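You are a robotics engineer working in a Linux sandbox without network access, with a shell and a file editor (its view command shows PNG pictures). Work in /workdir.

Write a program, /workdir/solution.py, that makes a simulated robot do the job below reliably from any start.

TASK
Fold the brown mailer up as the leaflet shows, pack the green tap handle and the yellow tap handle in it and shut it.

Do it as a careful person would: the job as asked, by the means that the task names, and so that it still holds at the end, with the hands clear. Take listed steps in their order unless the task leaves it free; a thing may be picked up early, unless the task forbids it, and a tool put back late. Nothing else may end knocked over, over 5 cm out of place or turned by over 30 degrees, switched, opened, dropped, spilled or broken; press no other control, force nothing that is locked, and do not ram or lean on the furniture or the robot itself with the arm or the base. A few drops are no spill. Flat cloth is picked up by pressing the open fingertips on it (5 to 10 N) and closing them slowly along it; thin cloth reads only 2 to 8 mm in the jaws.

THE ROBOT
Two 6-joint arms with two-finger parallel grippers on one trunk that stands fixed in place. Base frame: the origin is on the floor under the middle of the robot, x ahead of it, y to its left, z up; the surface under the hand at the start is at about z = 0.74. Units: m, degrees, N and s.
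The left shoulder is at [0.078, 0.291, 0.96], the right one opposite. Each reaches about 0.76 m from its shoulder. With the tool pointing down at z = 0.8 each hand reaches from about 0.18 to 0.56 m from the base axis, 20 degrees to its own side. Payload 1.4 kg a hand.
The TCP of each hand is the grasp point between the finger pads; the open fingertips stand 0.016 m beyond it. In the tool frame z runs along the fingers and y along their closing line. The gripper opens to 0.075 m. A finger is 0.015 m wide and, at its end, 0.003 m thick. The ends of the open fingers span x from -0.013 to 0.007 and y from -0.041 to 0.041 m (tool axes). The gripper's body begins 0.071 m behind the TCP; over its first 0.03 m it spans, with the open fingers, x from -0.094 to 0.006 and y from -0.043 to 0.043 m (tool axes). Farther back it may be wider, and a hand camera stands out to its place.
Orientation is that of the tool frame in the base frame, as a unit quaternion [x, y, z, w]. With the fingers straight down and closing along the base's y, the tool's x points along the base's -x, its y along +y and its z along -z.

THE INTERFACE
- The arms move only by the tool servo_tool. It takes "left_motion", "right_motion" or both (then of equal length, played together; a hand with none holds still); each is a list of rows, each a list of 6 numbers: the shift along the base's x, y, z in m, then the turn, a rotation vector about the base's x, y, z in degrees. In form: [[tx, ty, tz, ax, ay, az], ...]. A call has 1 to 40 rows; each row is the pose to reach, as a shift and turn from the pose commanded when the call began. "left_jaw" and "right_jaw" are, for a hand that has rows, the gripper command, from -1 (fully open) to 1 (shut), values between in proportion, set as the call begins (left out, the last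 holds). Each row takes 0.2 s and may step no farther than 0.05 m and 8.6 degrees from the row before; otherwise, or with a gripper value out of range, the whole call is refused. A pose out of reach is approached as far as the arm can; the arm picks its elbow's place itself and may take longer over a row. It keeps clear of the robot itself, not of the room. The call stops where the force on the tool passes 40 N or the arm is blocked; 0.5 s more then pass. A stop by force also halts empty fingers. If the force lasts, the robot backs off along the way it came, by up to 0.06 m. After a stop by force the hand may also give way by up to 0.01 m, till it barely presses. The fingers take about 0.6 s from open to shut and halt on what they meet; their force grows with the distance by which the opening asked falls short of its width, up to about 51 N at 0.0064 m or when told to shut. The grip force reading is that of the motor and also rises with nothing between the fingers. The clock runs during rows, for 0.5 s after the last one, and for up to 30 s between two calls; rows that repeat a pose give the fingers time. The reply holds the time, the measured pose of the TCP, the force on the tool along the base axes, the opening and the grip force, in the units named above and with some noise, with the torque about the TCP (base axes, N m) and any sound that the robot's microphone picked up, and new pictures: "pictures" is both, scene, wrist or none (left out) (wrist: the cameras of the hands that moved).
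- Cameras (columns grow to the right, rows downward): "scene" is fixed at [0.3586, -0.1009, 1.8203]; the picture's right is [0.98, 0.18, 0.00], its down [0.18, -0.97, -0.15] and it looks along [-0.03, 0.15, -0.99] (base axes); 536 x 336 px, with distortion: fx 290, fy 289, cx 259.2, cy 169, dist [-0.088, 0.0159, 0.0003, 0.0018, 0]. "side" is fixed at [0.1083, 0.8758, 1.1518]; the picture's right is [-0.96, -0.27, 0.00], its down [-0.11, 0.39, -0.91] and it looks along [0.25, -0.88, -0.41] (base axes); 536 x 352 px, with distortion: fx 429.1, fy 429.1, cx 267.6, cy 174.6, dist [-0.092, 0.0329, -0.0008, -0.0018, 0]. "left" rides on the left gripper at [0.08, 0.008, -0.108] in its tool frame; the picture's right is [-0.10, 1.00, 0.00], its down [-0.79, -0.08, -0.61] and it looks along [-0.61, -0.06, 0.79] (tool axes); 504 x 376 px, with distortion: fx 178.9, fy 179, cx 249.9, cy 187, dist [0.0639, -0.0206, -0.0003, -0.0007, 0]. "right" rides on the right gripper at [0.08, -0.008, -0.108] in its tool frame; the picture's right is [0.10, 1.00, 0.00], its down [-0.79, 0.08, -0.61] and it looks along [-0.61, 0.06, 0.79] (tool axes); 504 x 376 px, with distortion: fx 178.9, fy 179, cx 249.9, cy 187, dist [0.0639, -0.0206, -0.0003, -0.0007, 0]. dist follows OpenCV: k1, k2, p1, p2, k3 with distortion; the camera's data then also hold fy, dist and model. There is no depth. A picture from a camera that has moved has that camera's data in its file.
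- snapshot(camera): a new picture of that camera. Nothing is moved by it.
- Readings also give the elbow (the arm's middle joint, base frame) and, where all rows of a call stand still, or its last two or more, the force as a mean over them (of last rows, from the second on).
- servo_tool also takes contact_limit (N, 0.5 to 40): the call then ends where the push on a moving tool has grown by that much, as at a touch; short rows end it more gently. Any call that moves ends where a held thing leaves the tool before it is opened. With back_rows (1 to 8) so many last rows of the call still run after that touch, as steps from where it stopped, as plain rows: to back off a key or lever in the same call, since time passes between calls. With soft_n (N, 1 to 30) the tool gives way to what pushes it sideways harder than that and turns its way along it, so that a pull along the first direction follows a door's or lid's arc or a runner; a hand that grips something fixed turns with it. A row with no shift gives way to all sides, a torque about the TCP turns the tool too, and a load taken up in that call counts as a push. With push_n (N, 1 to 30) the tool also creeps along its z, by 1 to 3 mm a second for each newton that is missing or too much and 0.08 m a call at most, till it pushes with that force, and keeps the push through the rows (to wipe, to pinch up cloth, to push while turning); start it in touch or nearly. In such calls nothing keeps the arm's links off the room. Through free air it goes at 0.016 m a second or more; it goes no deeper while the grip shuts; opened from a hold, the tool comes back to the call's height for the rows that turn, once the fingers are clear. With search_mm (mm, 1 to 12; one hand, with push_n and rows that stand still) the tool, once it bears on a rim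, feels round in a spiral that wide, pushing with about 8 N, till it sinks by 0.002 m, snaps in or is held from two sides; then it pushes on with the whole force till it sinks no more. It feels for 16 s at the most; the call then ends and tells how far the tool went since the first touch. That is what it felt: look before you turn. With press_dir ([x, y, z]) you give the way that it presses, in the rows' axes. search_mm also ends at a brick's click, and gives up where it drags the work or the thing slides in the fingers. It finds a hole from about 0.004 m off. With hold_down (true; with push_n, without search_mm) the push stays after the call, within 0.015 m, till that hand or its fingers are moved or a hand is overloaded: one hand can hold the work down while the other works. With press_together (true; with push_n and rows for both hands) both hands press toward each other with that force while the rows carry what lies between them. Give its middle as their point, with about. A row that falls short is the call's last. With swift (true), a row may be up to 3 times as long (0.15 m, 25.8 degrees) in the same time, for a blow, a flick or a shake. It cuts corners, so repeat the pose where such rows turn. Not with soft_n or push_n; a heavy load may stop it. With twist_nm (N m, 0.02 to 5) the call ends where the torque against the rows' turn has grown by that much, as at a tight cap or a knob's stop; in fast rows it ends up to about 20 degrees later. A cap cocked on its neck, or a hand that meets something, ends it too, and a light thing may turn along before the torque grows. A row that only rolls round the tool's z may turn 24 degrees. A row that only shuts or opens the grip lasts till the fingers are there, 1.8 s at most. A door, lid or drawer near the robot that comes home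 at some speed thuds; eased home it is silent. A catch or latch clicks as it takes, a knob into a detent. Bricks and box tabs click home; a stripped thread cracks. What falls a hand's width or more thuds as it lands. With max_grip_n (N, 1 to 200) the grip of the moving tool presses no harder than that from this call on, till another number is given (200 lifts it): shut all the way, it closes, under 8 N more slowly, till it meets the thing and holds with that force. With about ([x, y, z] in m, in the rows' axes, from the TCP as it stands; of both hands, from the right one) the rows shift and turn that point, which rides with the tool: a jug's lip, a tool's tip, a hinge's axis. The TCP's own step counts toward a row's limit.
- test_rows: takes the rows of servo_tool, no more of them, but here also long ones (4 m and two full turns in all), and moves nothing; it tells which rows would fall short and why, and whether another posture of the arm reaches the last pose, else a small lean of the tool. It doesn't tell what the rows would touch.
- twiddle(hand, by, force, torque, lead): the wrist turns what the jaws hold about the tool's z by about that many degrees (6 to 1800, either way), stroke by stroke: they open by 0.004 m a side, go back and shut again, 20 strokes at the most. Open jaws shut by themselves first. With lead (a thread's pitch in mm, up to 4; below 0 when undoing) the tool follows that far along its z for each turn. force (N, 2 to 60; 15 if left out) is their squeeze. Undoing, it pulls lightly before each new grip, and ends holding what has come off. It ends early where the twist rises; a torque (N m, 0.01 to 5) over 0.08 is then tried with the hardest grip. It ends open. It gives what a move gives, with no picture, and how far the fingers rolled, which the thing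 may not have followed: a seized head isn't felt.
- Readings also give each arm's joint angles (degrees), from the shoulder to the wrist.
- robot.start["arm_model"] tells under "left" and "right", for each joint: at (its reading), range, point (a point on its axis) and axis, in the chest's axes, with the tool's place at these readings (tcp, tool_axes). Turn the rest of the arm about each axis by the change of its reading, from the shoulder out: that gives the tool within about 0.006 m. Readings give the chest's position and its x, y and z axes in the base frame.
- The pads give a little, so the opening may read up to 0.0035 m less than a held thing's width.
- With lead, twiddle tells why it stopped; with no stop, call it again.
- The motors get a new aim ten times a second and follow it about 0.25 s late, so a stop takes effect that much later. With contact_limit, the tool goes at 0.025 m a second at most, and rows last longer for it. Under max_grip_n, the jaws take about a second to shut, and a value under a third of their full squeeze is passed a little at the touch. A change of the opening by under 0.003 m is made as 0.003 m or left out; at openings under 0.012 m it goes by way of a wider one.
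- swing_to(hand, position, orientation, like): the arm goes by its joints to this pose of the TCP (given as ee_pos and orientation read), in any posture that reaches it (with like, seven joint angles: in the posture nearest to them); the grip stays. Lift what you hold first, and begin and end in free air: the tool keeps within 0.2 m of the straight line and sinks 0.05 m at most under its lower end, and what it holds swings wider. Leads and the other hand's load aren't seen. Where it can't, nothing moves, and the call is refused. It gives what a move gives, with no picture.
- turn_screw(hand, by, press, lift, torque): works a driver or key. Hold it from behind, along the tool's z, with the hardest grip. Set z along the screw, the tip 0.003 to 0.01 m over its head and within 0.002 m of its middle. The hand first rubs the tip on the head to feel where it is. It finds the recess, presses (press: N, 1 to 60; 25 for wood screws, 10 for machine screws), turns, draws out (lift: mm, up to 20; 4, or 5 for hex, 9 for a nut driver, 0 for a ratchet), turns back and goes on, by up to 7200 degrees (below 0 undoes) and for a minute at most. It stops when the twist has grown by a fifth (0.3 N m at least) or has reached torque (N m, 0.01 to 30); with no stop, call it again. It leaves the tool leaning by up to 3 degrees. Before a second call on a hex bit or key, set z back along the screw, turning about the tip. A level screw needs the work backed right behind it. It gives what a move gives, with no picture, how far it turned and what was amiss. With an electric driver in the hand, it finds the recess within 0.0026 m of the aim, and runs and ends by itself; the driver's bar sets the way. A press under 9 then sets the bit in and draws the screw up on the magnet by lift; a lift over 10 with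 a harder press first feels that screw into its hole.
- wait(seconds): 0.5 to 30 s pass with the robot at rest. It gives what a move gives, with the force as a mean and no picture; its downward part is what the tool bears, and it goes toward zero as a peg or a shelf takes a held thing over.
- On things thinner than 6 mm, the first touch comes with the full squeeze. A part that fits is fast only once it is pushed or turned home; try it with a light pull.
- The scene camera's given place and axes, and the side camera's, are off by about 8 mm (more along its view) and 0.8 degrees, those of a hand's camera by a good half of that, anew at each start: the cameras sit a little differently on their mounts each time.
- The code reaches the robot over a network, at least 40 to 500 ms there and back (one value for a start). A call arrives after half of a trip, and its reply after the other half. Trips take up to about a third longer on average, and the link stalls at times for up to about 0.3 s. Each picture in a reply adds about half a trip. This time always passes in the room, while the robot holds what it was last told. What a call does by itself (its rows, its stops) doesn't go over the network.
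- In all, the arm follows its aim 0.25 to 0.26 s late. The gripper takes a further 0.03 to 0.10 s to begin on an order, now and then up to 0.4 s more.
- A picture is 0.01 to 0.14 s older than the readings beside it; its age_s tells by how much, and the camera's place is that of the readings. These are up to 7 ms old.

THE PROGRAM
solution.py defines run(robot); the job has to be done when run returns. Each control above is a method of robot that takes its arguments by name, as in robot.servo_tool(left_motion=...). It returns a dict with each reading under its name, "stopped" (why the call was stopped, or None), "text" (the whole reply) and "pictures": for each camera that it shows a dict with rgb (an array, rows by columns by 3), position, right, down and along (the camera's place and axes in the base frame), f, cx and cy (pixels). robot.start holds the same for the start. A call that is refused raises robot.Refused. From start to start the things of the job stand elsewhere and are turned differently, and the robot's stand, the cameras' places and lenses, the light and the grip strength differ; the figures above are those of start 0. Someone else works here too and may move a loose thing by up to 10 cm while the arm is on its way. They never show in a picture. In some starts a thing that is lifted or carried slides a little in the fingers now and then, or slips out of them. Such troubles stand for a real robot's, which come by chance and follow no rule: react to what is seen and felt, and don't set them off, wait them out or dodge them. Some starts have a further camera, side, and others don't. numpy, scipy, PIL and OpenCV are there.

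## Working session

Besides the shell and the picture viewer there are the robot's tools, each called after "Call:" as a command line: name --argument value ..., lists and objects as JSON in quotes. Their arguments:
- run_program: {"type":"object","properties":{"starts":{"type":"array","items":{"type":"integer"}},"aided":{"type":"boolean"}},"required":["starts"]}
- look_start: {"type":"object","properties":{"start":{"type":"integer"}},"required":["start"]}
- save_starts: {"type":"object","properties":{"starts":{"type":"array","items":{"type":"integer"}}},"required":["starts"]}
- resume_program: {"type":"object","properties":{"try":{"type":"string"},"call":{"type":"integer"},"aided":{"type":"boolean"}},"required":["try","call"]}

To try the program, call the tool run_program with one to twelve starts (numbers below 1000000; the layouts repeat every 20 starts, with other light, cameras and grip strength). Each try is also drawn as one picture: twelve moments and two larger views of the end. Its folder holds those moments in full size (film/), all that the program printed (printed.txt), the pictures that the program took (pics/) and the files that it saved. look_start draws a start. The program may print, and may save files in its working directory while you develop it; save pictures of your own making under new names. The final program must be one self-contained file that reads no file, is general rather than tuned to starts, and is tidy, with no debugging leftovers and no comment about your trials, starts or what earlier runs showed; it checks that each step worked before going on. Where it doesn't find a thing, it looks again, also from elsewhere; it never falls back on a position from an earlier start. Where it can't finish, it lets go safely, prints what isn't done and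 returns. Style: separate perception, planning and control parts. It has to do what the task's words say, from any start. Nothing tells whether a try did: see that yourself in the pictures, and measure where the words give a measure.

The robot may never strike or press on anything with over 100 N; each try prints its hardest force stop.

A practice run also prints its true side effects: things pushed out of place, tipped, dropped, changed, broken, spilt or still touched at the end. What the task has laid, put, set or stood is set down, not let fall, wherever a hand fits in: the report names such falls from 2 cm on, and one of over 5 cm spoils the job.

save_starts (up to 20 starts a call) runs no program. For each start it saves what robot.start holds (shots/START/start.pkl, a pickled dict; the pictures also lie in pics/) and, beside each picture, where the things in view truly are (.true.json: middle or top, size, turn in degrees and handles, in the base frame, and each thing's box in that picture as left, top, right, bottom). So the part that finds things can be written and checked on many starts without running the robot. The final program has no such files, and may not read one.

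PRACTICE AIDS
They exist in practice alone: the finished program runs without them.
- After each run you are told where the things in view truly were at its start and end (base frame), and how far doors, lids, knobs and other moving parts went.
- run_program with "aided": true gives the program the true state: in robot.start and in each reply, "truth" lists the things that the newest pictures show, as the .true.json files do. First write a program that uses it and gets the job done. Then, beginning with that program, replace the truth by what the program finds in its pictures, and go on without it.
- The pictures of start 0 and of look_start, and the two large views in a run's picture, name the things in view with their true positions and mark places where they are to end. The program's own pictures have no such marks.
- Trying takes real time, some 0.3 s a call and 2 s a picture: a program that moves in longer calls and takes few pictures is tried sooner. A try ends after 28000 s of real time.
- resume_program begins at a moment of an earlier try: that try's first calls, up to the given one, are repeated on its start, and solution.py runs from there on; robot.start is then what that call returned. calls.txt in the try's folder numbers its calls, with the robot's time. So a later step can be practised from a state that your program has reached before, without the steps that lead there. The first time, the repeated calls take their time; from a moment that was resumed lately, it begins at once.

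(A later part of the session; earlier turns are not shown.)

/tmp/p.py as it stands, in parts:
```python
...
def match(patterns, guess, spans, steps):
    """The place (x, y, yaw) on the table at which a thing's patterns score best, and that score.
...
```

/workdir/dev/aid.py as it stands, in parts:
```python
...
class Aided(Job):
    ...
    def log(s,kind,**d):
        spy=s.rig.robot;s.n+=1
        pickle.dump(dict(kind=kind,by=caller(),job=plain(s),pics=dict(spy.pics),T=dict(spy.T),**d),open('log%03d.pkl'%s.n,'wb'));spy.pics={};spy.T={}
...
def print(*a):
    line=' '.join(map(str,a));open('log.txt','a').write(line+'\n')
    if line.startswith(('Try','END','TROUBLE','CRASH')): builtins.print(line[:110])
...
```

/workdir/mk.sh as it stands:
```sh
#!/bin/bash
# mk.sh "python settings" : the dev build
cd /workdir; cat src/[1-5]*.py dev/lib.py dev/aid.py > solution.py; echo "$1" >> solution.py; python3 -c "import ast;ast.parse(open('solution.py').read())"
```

Call:
run_program --starts '[418]' --aided true

```text
start 418: the program ran to its end; ended at 471 s after 271 calls; force stops 0; side effects: none; picture: runs/116_start418/film.png
truly, at the start (base frame, m): brown mailer middle [0.268, 0.075, 0.741], turned -101.0 degrees; green tap handle middle [0.434, 0.404, 0.749], turned -70.0 degrees; brown mailer inside top [0.272, 0.075, 0.743], turned -101.0 degrees; yellow tap handle middle [0.51, -0.147, 0.749], turned -11.0 degrees; brown mailer left inner wall middle [0.307, 0.272, 0.741], turned to -0.0 degrees (shut 90.0, open 0.0); brown mailer right inner wall middle [0.23, -0.122, 0.741], turned to -0.0 degrees (shut 90.0, open 0.0); brown mailer left wall top middle [0.301, 0.24, 0.741], turned to -0.0 degrees (shut 90.0, open 0.0);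 brown mailer left front ear middle [0.213, 0.211, 0.741], turned to -0.0 degrees (shut 90.0, open 0.0); brown mailer right wall top middle [0.236, -0.089, 0.741], turned to -0.0 degrees (shut 90.0, open 0.0); brown mailer left outer wall middle [0.294, 0.207, 0.741], turned to -0.0 degrees (shut 90.0, open 0.0); brown mailer right back ear middle [0.324, -0.06, 0.741], turned to 0.0 degrees (shut 90.0, open 0.0); brown mailer right outer wall middle [0.242, -0.056, 0.741], turned to -0.0 degrees (shut 90.0, open 0.0); brown mailer right lid wing middle [0.406, -0.068, 0.741], turned to 0.0 degrees (shut 90.0, open 0.0); brown mailer left back ear middle [0.371, 0.18, 0.741], turned to 0.0 degrees (shut 90.0, open 0.0)
truly, at the end (base frame, m): brown mailer middle [0.329, 0.004, 0.742], turned -96.0 degrees; green tap handle middle [0.402, 0.414, 0.749], turned -1.0 degrees; brown mailer inside top [0.333, 0.004, 0.743], turned -96.0 degrees; yellow tap handle middle [0.397, -0.412, 0.749], turned -1.0 degrees; brown mailer left wall top middle [0.345, 0.171, 0.742], turned to 0.0 degrees (shut 90.0, open 0.0); brown mailer left inner wall middle [0.348, 0.204, 0.742], turned to 0.0 degrees (shut 90.0, open 0.0); brown mailer left outer wall middle [0.342, 0.137, 0.742], turned to 0.0 degrees (shut 90.0, open 0.0); brown mailer right wall top middle [0.313, -0.163, 0.742], turned to 0.0 degrees (shut 90.0, open 0.0); brown mailer right inner wall middle [0.309, -0.196, 0.742], turned to 0.0 degrees (shut 90.0, open 0.0); brown mailer right outer wall middle [0.316, -0.129, 0.742], turned to 0.0 degrees (shut 90.0, open 0.0); brown mailer right back ear middle [0.397, -0.126, 0.742], turned to 0.1 degrees (shut 90.0, open 0.0); brown mailer left back ear middle [0.421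, 0.118, 0.742], turned to 0.0 degrees (shut 90.0, open 0.0); brown mailer left front ear middle [0.261, 0.134, 0.742], turned to 0.0 degrees (shut 90.0, open 0.0); brown mailer right lid wing middle [0.48, -0.126, 0.742], turned to -0.1 degrees (shut 90.0, open 0.0); brown mailer right front ear middle [0.237, -0.11, 0.742], turned to 0.0 degrees (shut 90.0, open 0.0); brown mailer left lid wing middle [0.502, 0.102, 0.742], turned to 0.0 degrees (shut 90.0, open 0.0)
truly, parts that move: brown mailer left inner wall turns from 90 (shut) to 0 (open) degrees: -0 at the start, -0 to -0 on the way, 0 at the end; brown mailer right inner wall turns from 90 (shut) to 0 (open) degrees: -0 at the start, -0 to -0 on the way, 0 at the end; brown mailer left wall top turns from 90 (shut) to 0 (open) degrees: -0 at the start, -0 to -0 on the way, 0 at the end; brown mailer left front ear turns from 90 (shut) to 0 (open) degrees: -0 at the start, -0 to -0 on the way, 0 at the end; brown mailer right wall top turns from 90 (shut) to 0 (open) degrees: -0 at the start, -0 to -0 on the way, 0 at the end; brown mailer left outer wall turns from 90 (shut) to 0 (open) degrees: -0 at the start, -0 to -0 on the way, 0 at the end; brown mailer right back ear turns from 90 (shut) to 0 (open) degrees: 0 at the start, 0 to 0.1 on the way, 0.1 at the end; brown mailer right outer wall turns from 90 (shut) to 0 (open) degrees: -0 at the start, -0 to -0 on the way, 0 at the end
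END t 469.8
```

```bash
cd /workdir; grep -E "close_in|Try" runs/116_start418/log.txt; sed -n '/^== 2/,$p' runs/116_start418/log.txt | cut -c1-150 | head -70
```

```text
  close_in green True
  close_in yellow True
== 2 square the blank up call 104 t 176
  c112 [270.3, 74.2, -10.7] l 115,122,1 m-3,-9,1 p-1,-1,-2 r 114,-132,1 m4,19,1 p0,1,-2
  c114 [270.3, 74.2, -10.7] l 116,116,1 m4,-12,1 p1,-1,-2 r 117,-135,0 m14,12,1 p1,-1,-2
  c116 [274.3, 72.2, -10.7] l 131,92,5 m-3,8,-3 p2,-3,-2 r 148,-119,6 m-11,-6,-4 p3,1,-2
  c118 [277.3, 70.2, -10.7] l 133,90,5 m0,2,-3 p1,-2,-2 r 149,-127,3 m-1,-6,-2 p1,0,-2
  c120 [285.4, 62.2, -10.7] l 133,90,4 m-1,1,-3 p1,-1,-2 r 151,-130,3 m2,-5,-2 p0,-2,-2
  c122 [291.4, 53.3, -10.7] l 133,91,5 m0,-1,-3 p0,-1,-2 r 157,-132,3 m2,-2,-2 p1,-2,-2
  c124 [298.5, 43.3, -9.7] l 134,89,5 m0,-1,-3 p0,-1,-2 r 161,-136,3 m2,0,-1 p1,-3,-2
  c126 [298.5, 43.3, -9.7] l 134,90,5 m0,-2,-3 p0,0,-2 r 160,-136,3 m2,0,-1 p0,-2,-2
  c128 [298.5, 42.3, -9.7] l 134,89,5 m0,0,-3 p0,-1,-2 r 165,-140,4 m-2,6,-2 p1,-2,-2
  c130 [304.4, 48.3, -8.7] l 132,99,73 m2,4,-1 p0,0,0 r 164,-162,74 m-1,-3,-2 p0,0,0
8 slide c135 [304.0, 48.1, -8.6] d[-23, 48, -6] e[-0.4, -0.3, 0.1] fit167  | 
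  c143 [304.4, 48.3, -8.7] l 113,121,1 m-1,-8,1 p0,-1,-2 r 113,-128,0 m3,15,1 p0,1,-2
  c145 [304.4, 48.3, -8.7] l 114,117,1 m2,-13,1 p0,-1,-2 r 116,-131,0 m11,7,1 p1,-1,-2
  c147 [307.5, 41.3, -9.7] l 119,97,5 m-1,7,-3 p1,-4,-2 r 142,-119,4 m-7,-1,-3 p3,1,-2
  c149 [309.5, 37.3, -9.7] l 120,96,5 m-1,3,-3 p1,-2,-2 r 145,-121,3 m-3,-5,-2 p1,0,-2
  c151 [310.5, 35.3, -9.7] l 121,96,4 m0,-2,-3 p0,-1,-2 r 147,-124,3 m1,-6,-2 p0,0,-2
  c153 [311.5, 35.3, -9.7] l 120,95,4 m0,-1,-3 p0,-1,-2 r 146,-125,3 m1,-5,-2 p0,-1,-2
  c155 [313.5, 33.4, -9.7] l 120,116,73 m1,3,-1 p0,0,0 r 154,-148,73 m0,-2,-1 p0,0,0
9 slide c160 [313.5, 32.8, -9.8] d[-13, 33, -7] e[-0.0, -0.5, -0.1] fit171  | 
  c168 [313.5, 33.4, -9.7] l 113,116,1 m0,-4,0 p-1,-1,-2 r 114,-129,0 m2,15,1 p0,1,-2
  c170 [313.5, 33.4, -9.7] l 114,115,2 m0,-8,0 p0,-1,-2 r 116,-130,0 m11,10,1 p1,-1,-2
  c172 [314.5, 32.4, -9.7] l 113,108,2 m1,-6,0 p0,-3,-2 r 142,-119,5 m-8,-3,-4 p3,1,-2
  c174 [311.5, 25.3, -9.7] l 115,99,2 m3,4,-1 p1,-4,-2 r 147,-115,4 m-2,-5,-2 p1,1,-2
  c176 [312.5, 25.4, -9.7] l 115,101,2 m2,3,0 p1,-2,-2 r 146,-115,3 m-1,-5,-2 p0,0,-2
  c178 [314.5, 27.4, -10.7] l 118,101,3 m-3,3,-2 p2,-2,-2 r 147,-116,3 m-1,-4,-1 p-1,-1,-2
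  c180 [317.6, 19.4, -10.7] l 112,130,72 m0,4,0 p0,0,0 r 150,-131,73 m0,-3,-1 p0,0,0
10 slide c185 [317.6, 19.3, -10.9] d[-9, 19, -8] e[0.0, -0.1, -0.2] fit173  | 
  c193 [317.6, 19.4, -10.7] l 113,115,2 m1,-3,0 p-1,-1,-2 r 113,-128,0 m3,14,2 p0,1,-2
  c195 [317.6, 19.4, -10.7] l 113,116,2 m0,-3,0 p0,0,-2 r 119,-123,0 m7,9,1 p1,0,-2
  c197 [318.6, 18.4, -9.7] l 112,111,2 m0,-1,0 p-1,-1,-2 r 137,-110,4 m-7,-4,-2 p3,2,-2
  c199 [317.6, 18.4, -9.7] l 112,111,2 m-1,-1,0 p0,-1,-2 r 138,-110,3 m0,-4,-1 p0,1,-2
  c201 [317.6, 17.4, -9.7] l 112,111,2 m-1,0,0 p0,-1,-2 r 139,-110,3 m0,-3,-1 p0,0,-2
  c203 [319.6, 6.4, -8.7] l 111,137,70 m2,4,2 p0,0,0 r 141,-124,73 m1,-3,-2 p0,0,0
11 slide c208 [319.6, 6.4, -9.0] d[-7, 6, -7] e[-0.1, 0.0, -0.3] fit176  | 
  c216 [319.6, 6.4, -8.7] l 116,120,2 m-3,-7,0 p0,-1,-2 r 114,-127,0 m2,13,2 p0,1,-2
  c218 [319.6, 6.4, -8.7] l 116,122,2 m-5,-4,0 p-1,1,-2 r 115,-126,0 m13,15,2 p1,0,-2
  c220 [323.6, 8.4, -6.7] l 115,113,2 m-6,1,-1 p-1,-1,-2 r 131,-107,4 m-5,-5,-2 p2,2,-2
  c222 [323.6, 8.4, -6.7] l 115,113,2 m-5,1,0 p-3,0,-2 r 133,-105,4 m-8,-6,-2 p1,1,-2
  c224 [325.7, 0.4, -7.7] l 106,141,71 m2,3,1 p0,0,0 r 133,-121,73 m0,-3,-2 p0,0,0
12 slide c229 [326.0, 0.2, -8.0] d[-1, 0, -6] e[0.3, -0.2, -0.3] fit181  | 
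  c237 [325.7, 0.4, -7.7] l 117,123,2 m-3,-11,0 p0,-1,-2 r 114,-128,0 m2,14,2 p0,1,-2
  c239 [325.7, 0.4, -7.7] l 115,124,2 m-9,-3,0 p-1,1,-2 r 115,-124,0 m10,17,2 p1,1,-2
  c241 [330.6, 3.4, -5.7] l 112,115,2 m-8,1,0 p-2,0,-2 r 117,-106,3 m-1,-4,-1 p1,3,-2
  c243 [330.6, 3.4, -5.7] l 112,115,2 m-8,1,0 p-3,0,-2 r 118,-105,3 m-2,-5,-1 p1,2,-2
  c245 [331.6, 3.4, -5.7] l 108,133,72 m0,5,-1 p0,0,0 r 123,-128,73 m-1,-3,-2 p0,0,0
13 slide c250 [331.3, 3.0, -5.3] d[5, 3, -3] e[-0.4, -0.5, 0.5] fit197  | 
  c258 [331.6, 3.4, -5.7] l 114,122,2 m-2,-8,0 p0,-1,-2 r 113,-126,0 m3,13,2 p0,1,-2
  c260 [331.6, 3.4, -5.7] l 111,121,2 m-9,-5,0 p-1,0,-2 r 113,-124,0 m4,13,2 p0,1,-2
  c262 [331.6, 3.4, -5.7] l 111,121,2 m-8,-5,0 p-2,-1,-2 r 115,-104,2 m0,-6,-1 p1,2,-2
  c264 [331.6, 3.4, -5.7] l 110,121,2 m-8,-4,0 p-3,-1,-2 r 115,-106,1 m0,-4,1 p1,1,-2
  c266 [331.6, 3.4, -5.7] l 106,133,71 m2,4,0 p0,0,0 r 124,-129,75 m-2,-3,-4 p0,0,0
14 slide c271 [331.3, 3.0, -5.2] d[5, 3, -3] e[-0.3, -0.5, 0.5] fit195  | 
END t 469.8
```

```bash
cd /workdir; for f in $(grep -l "slipped" runs/*/log.txt); do echo "-- $f"; grep -B6 "slipped" $f | grep -E "pinch the|regauge|STOP|Try" | cut -c1-75; done 2>/dev/null | tail -60; grep -h "slipped" runs/*/printed.txt | wc -l; python3 - <<'E'
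import glob,re
for f in sorted(glob.glob('/workdir/runs/1*/log.txt')):
    for l in open(f):
        m=re.match(r'\d+ (\w+) c\d+ \[.*?\] d\[(-?\d+), (-?\d+), (-?\d+)\]',l)
        if m and m[1] not in('slide',) and (abs(int(m[2]))+abs(int(m[3]))>28 or abs(int(m[4]))>8): print(f[14:27],l[:110].strip())
E
```

```text
-- runs/082_start117/log.txt
  pinch the green handle 35.4
  STOP stopped in row 4 (left hand): the held thing left the tool; the comm
Try 1 to lay the handles aside: the green handle has slipped out of the fin
-- runs/088_start206/log.txt
  pinch the green handle 35.4
  regauge green 9.6 true [17.7  0.3] o 35.4
  STOP stopped in row 6 (left hand): the held thing left the tool; the comm
Try 1 to lay the handles aside: the green handle has slipped out of the fin
-- runs/088_start208/log.txt
  pinch the green handle 35.6
  regauge green 13.5 true [11.2  1.3] o 35.6
  STOP stopped in row 6 (left hand): the held thing left the tool; the comm
Try 1 to pack the handles: the green handle has slipped out of the fingers.
  pinch the green handle 35.4
  regauge green 8.4 true [7.3 0.1] o 35.4
  STOP stopped in row 8 (left hand): the held thing left the tool; the comm
Try 2 to pack the handles: the green handle has slipped out of the fingers.
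-- runs/090_start221/log.txt
  pinch the green handle 35.5
  regauge green 9.5 true [5.6 1.3] o 35.5
  STOP stopped in row 8 (left hand): the held thing left the tool; the comm
Try 1 to pack the handles: the green handle has slipped out of the fingers.
-- runs/095_start234/log.txt
  pinch the yellow handle 35.6
  regauge yellow 13.4 true [ 8.1 -2. ] o 35.6
  STOP stopped in row 7 (right hand): the held thing left the tool; the com
Try 1 to pack the handles: the yellow handle has slipped out of the fingers
-- runs/095_start235/log.txt
  pinch the yellow handle 35.5
  regauge yellow 12.3 true [11.5 -2. ] o 35.5
  STOP stopped in row 5 (right hand): the held thing left the tool; the com
Try 1 to pack the handles: the yellow handle has slipped out of the fingers
-- runs/112_start414/log.txt
  pinch the green handle 35.5
  regauge green 7.9 true [14.1 -1.9] o 35.5
  STOP stopped in row 14 (left hand): the held thing left the tool; the com
Try 1 to pack the handles: the green handle has slipped out of the fingers.
11
```

```bash
cd /workdir; ./mk.sh "UNTIL=99;TRIES=4;TRACE=();PEEK=()"
```

```text
(no output)
```

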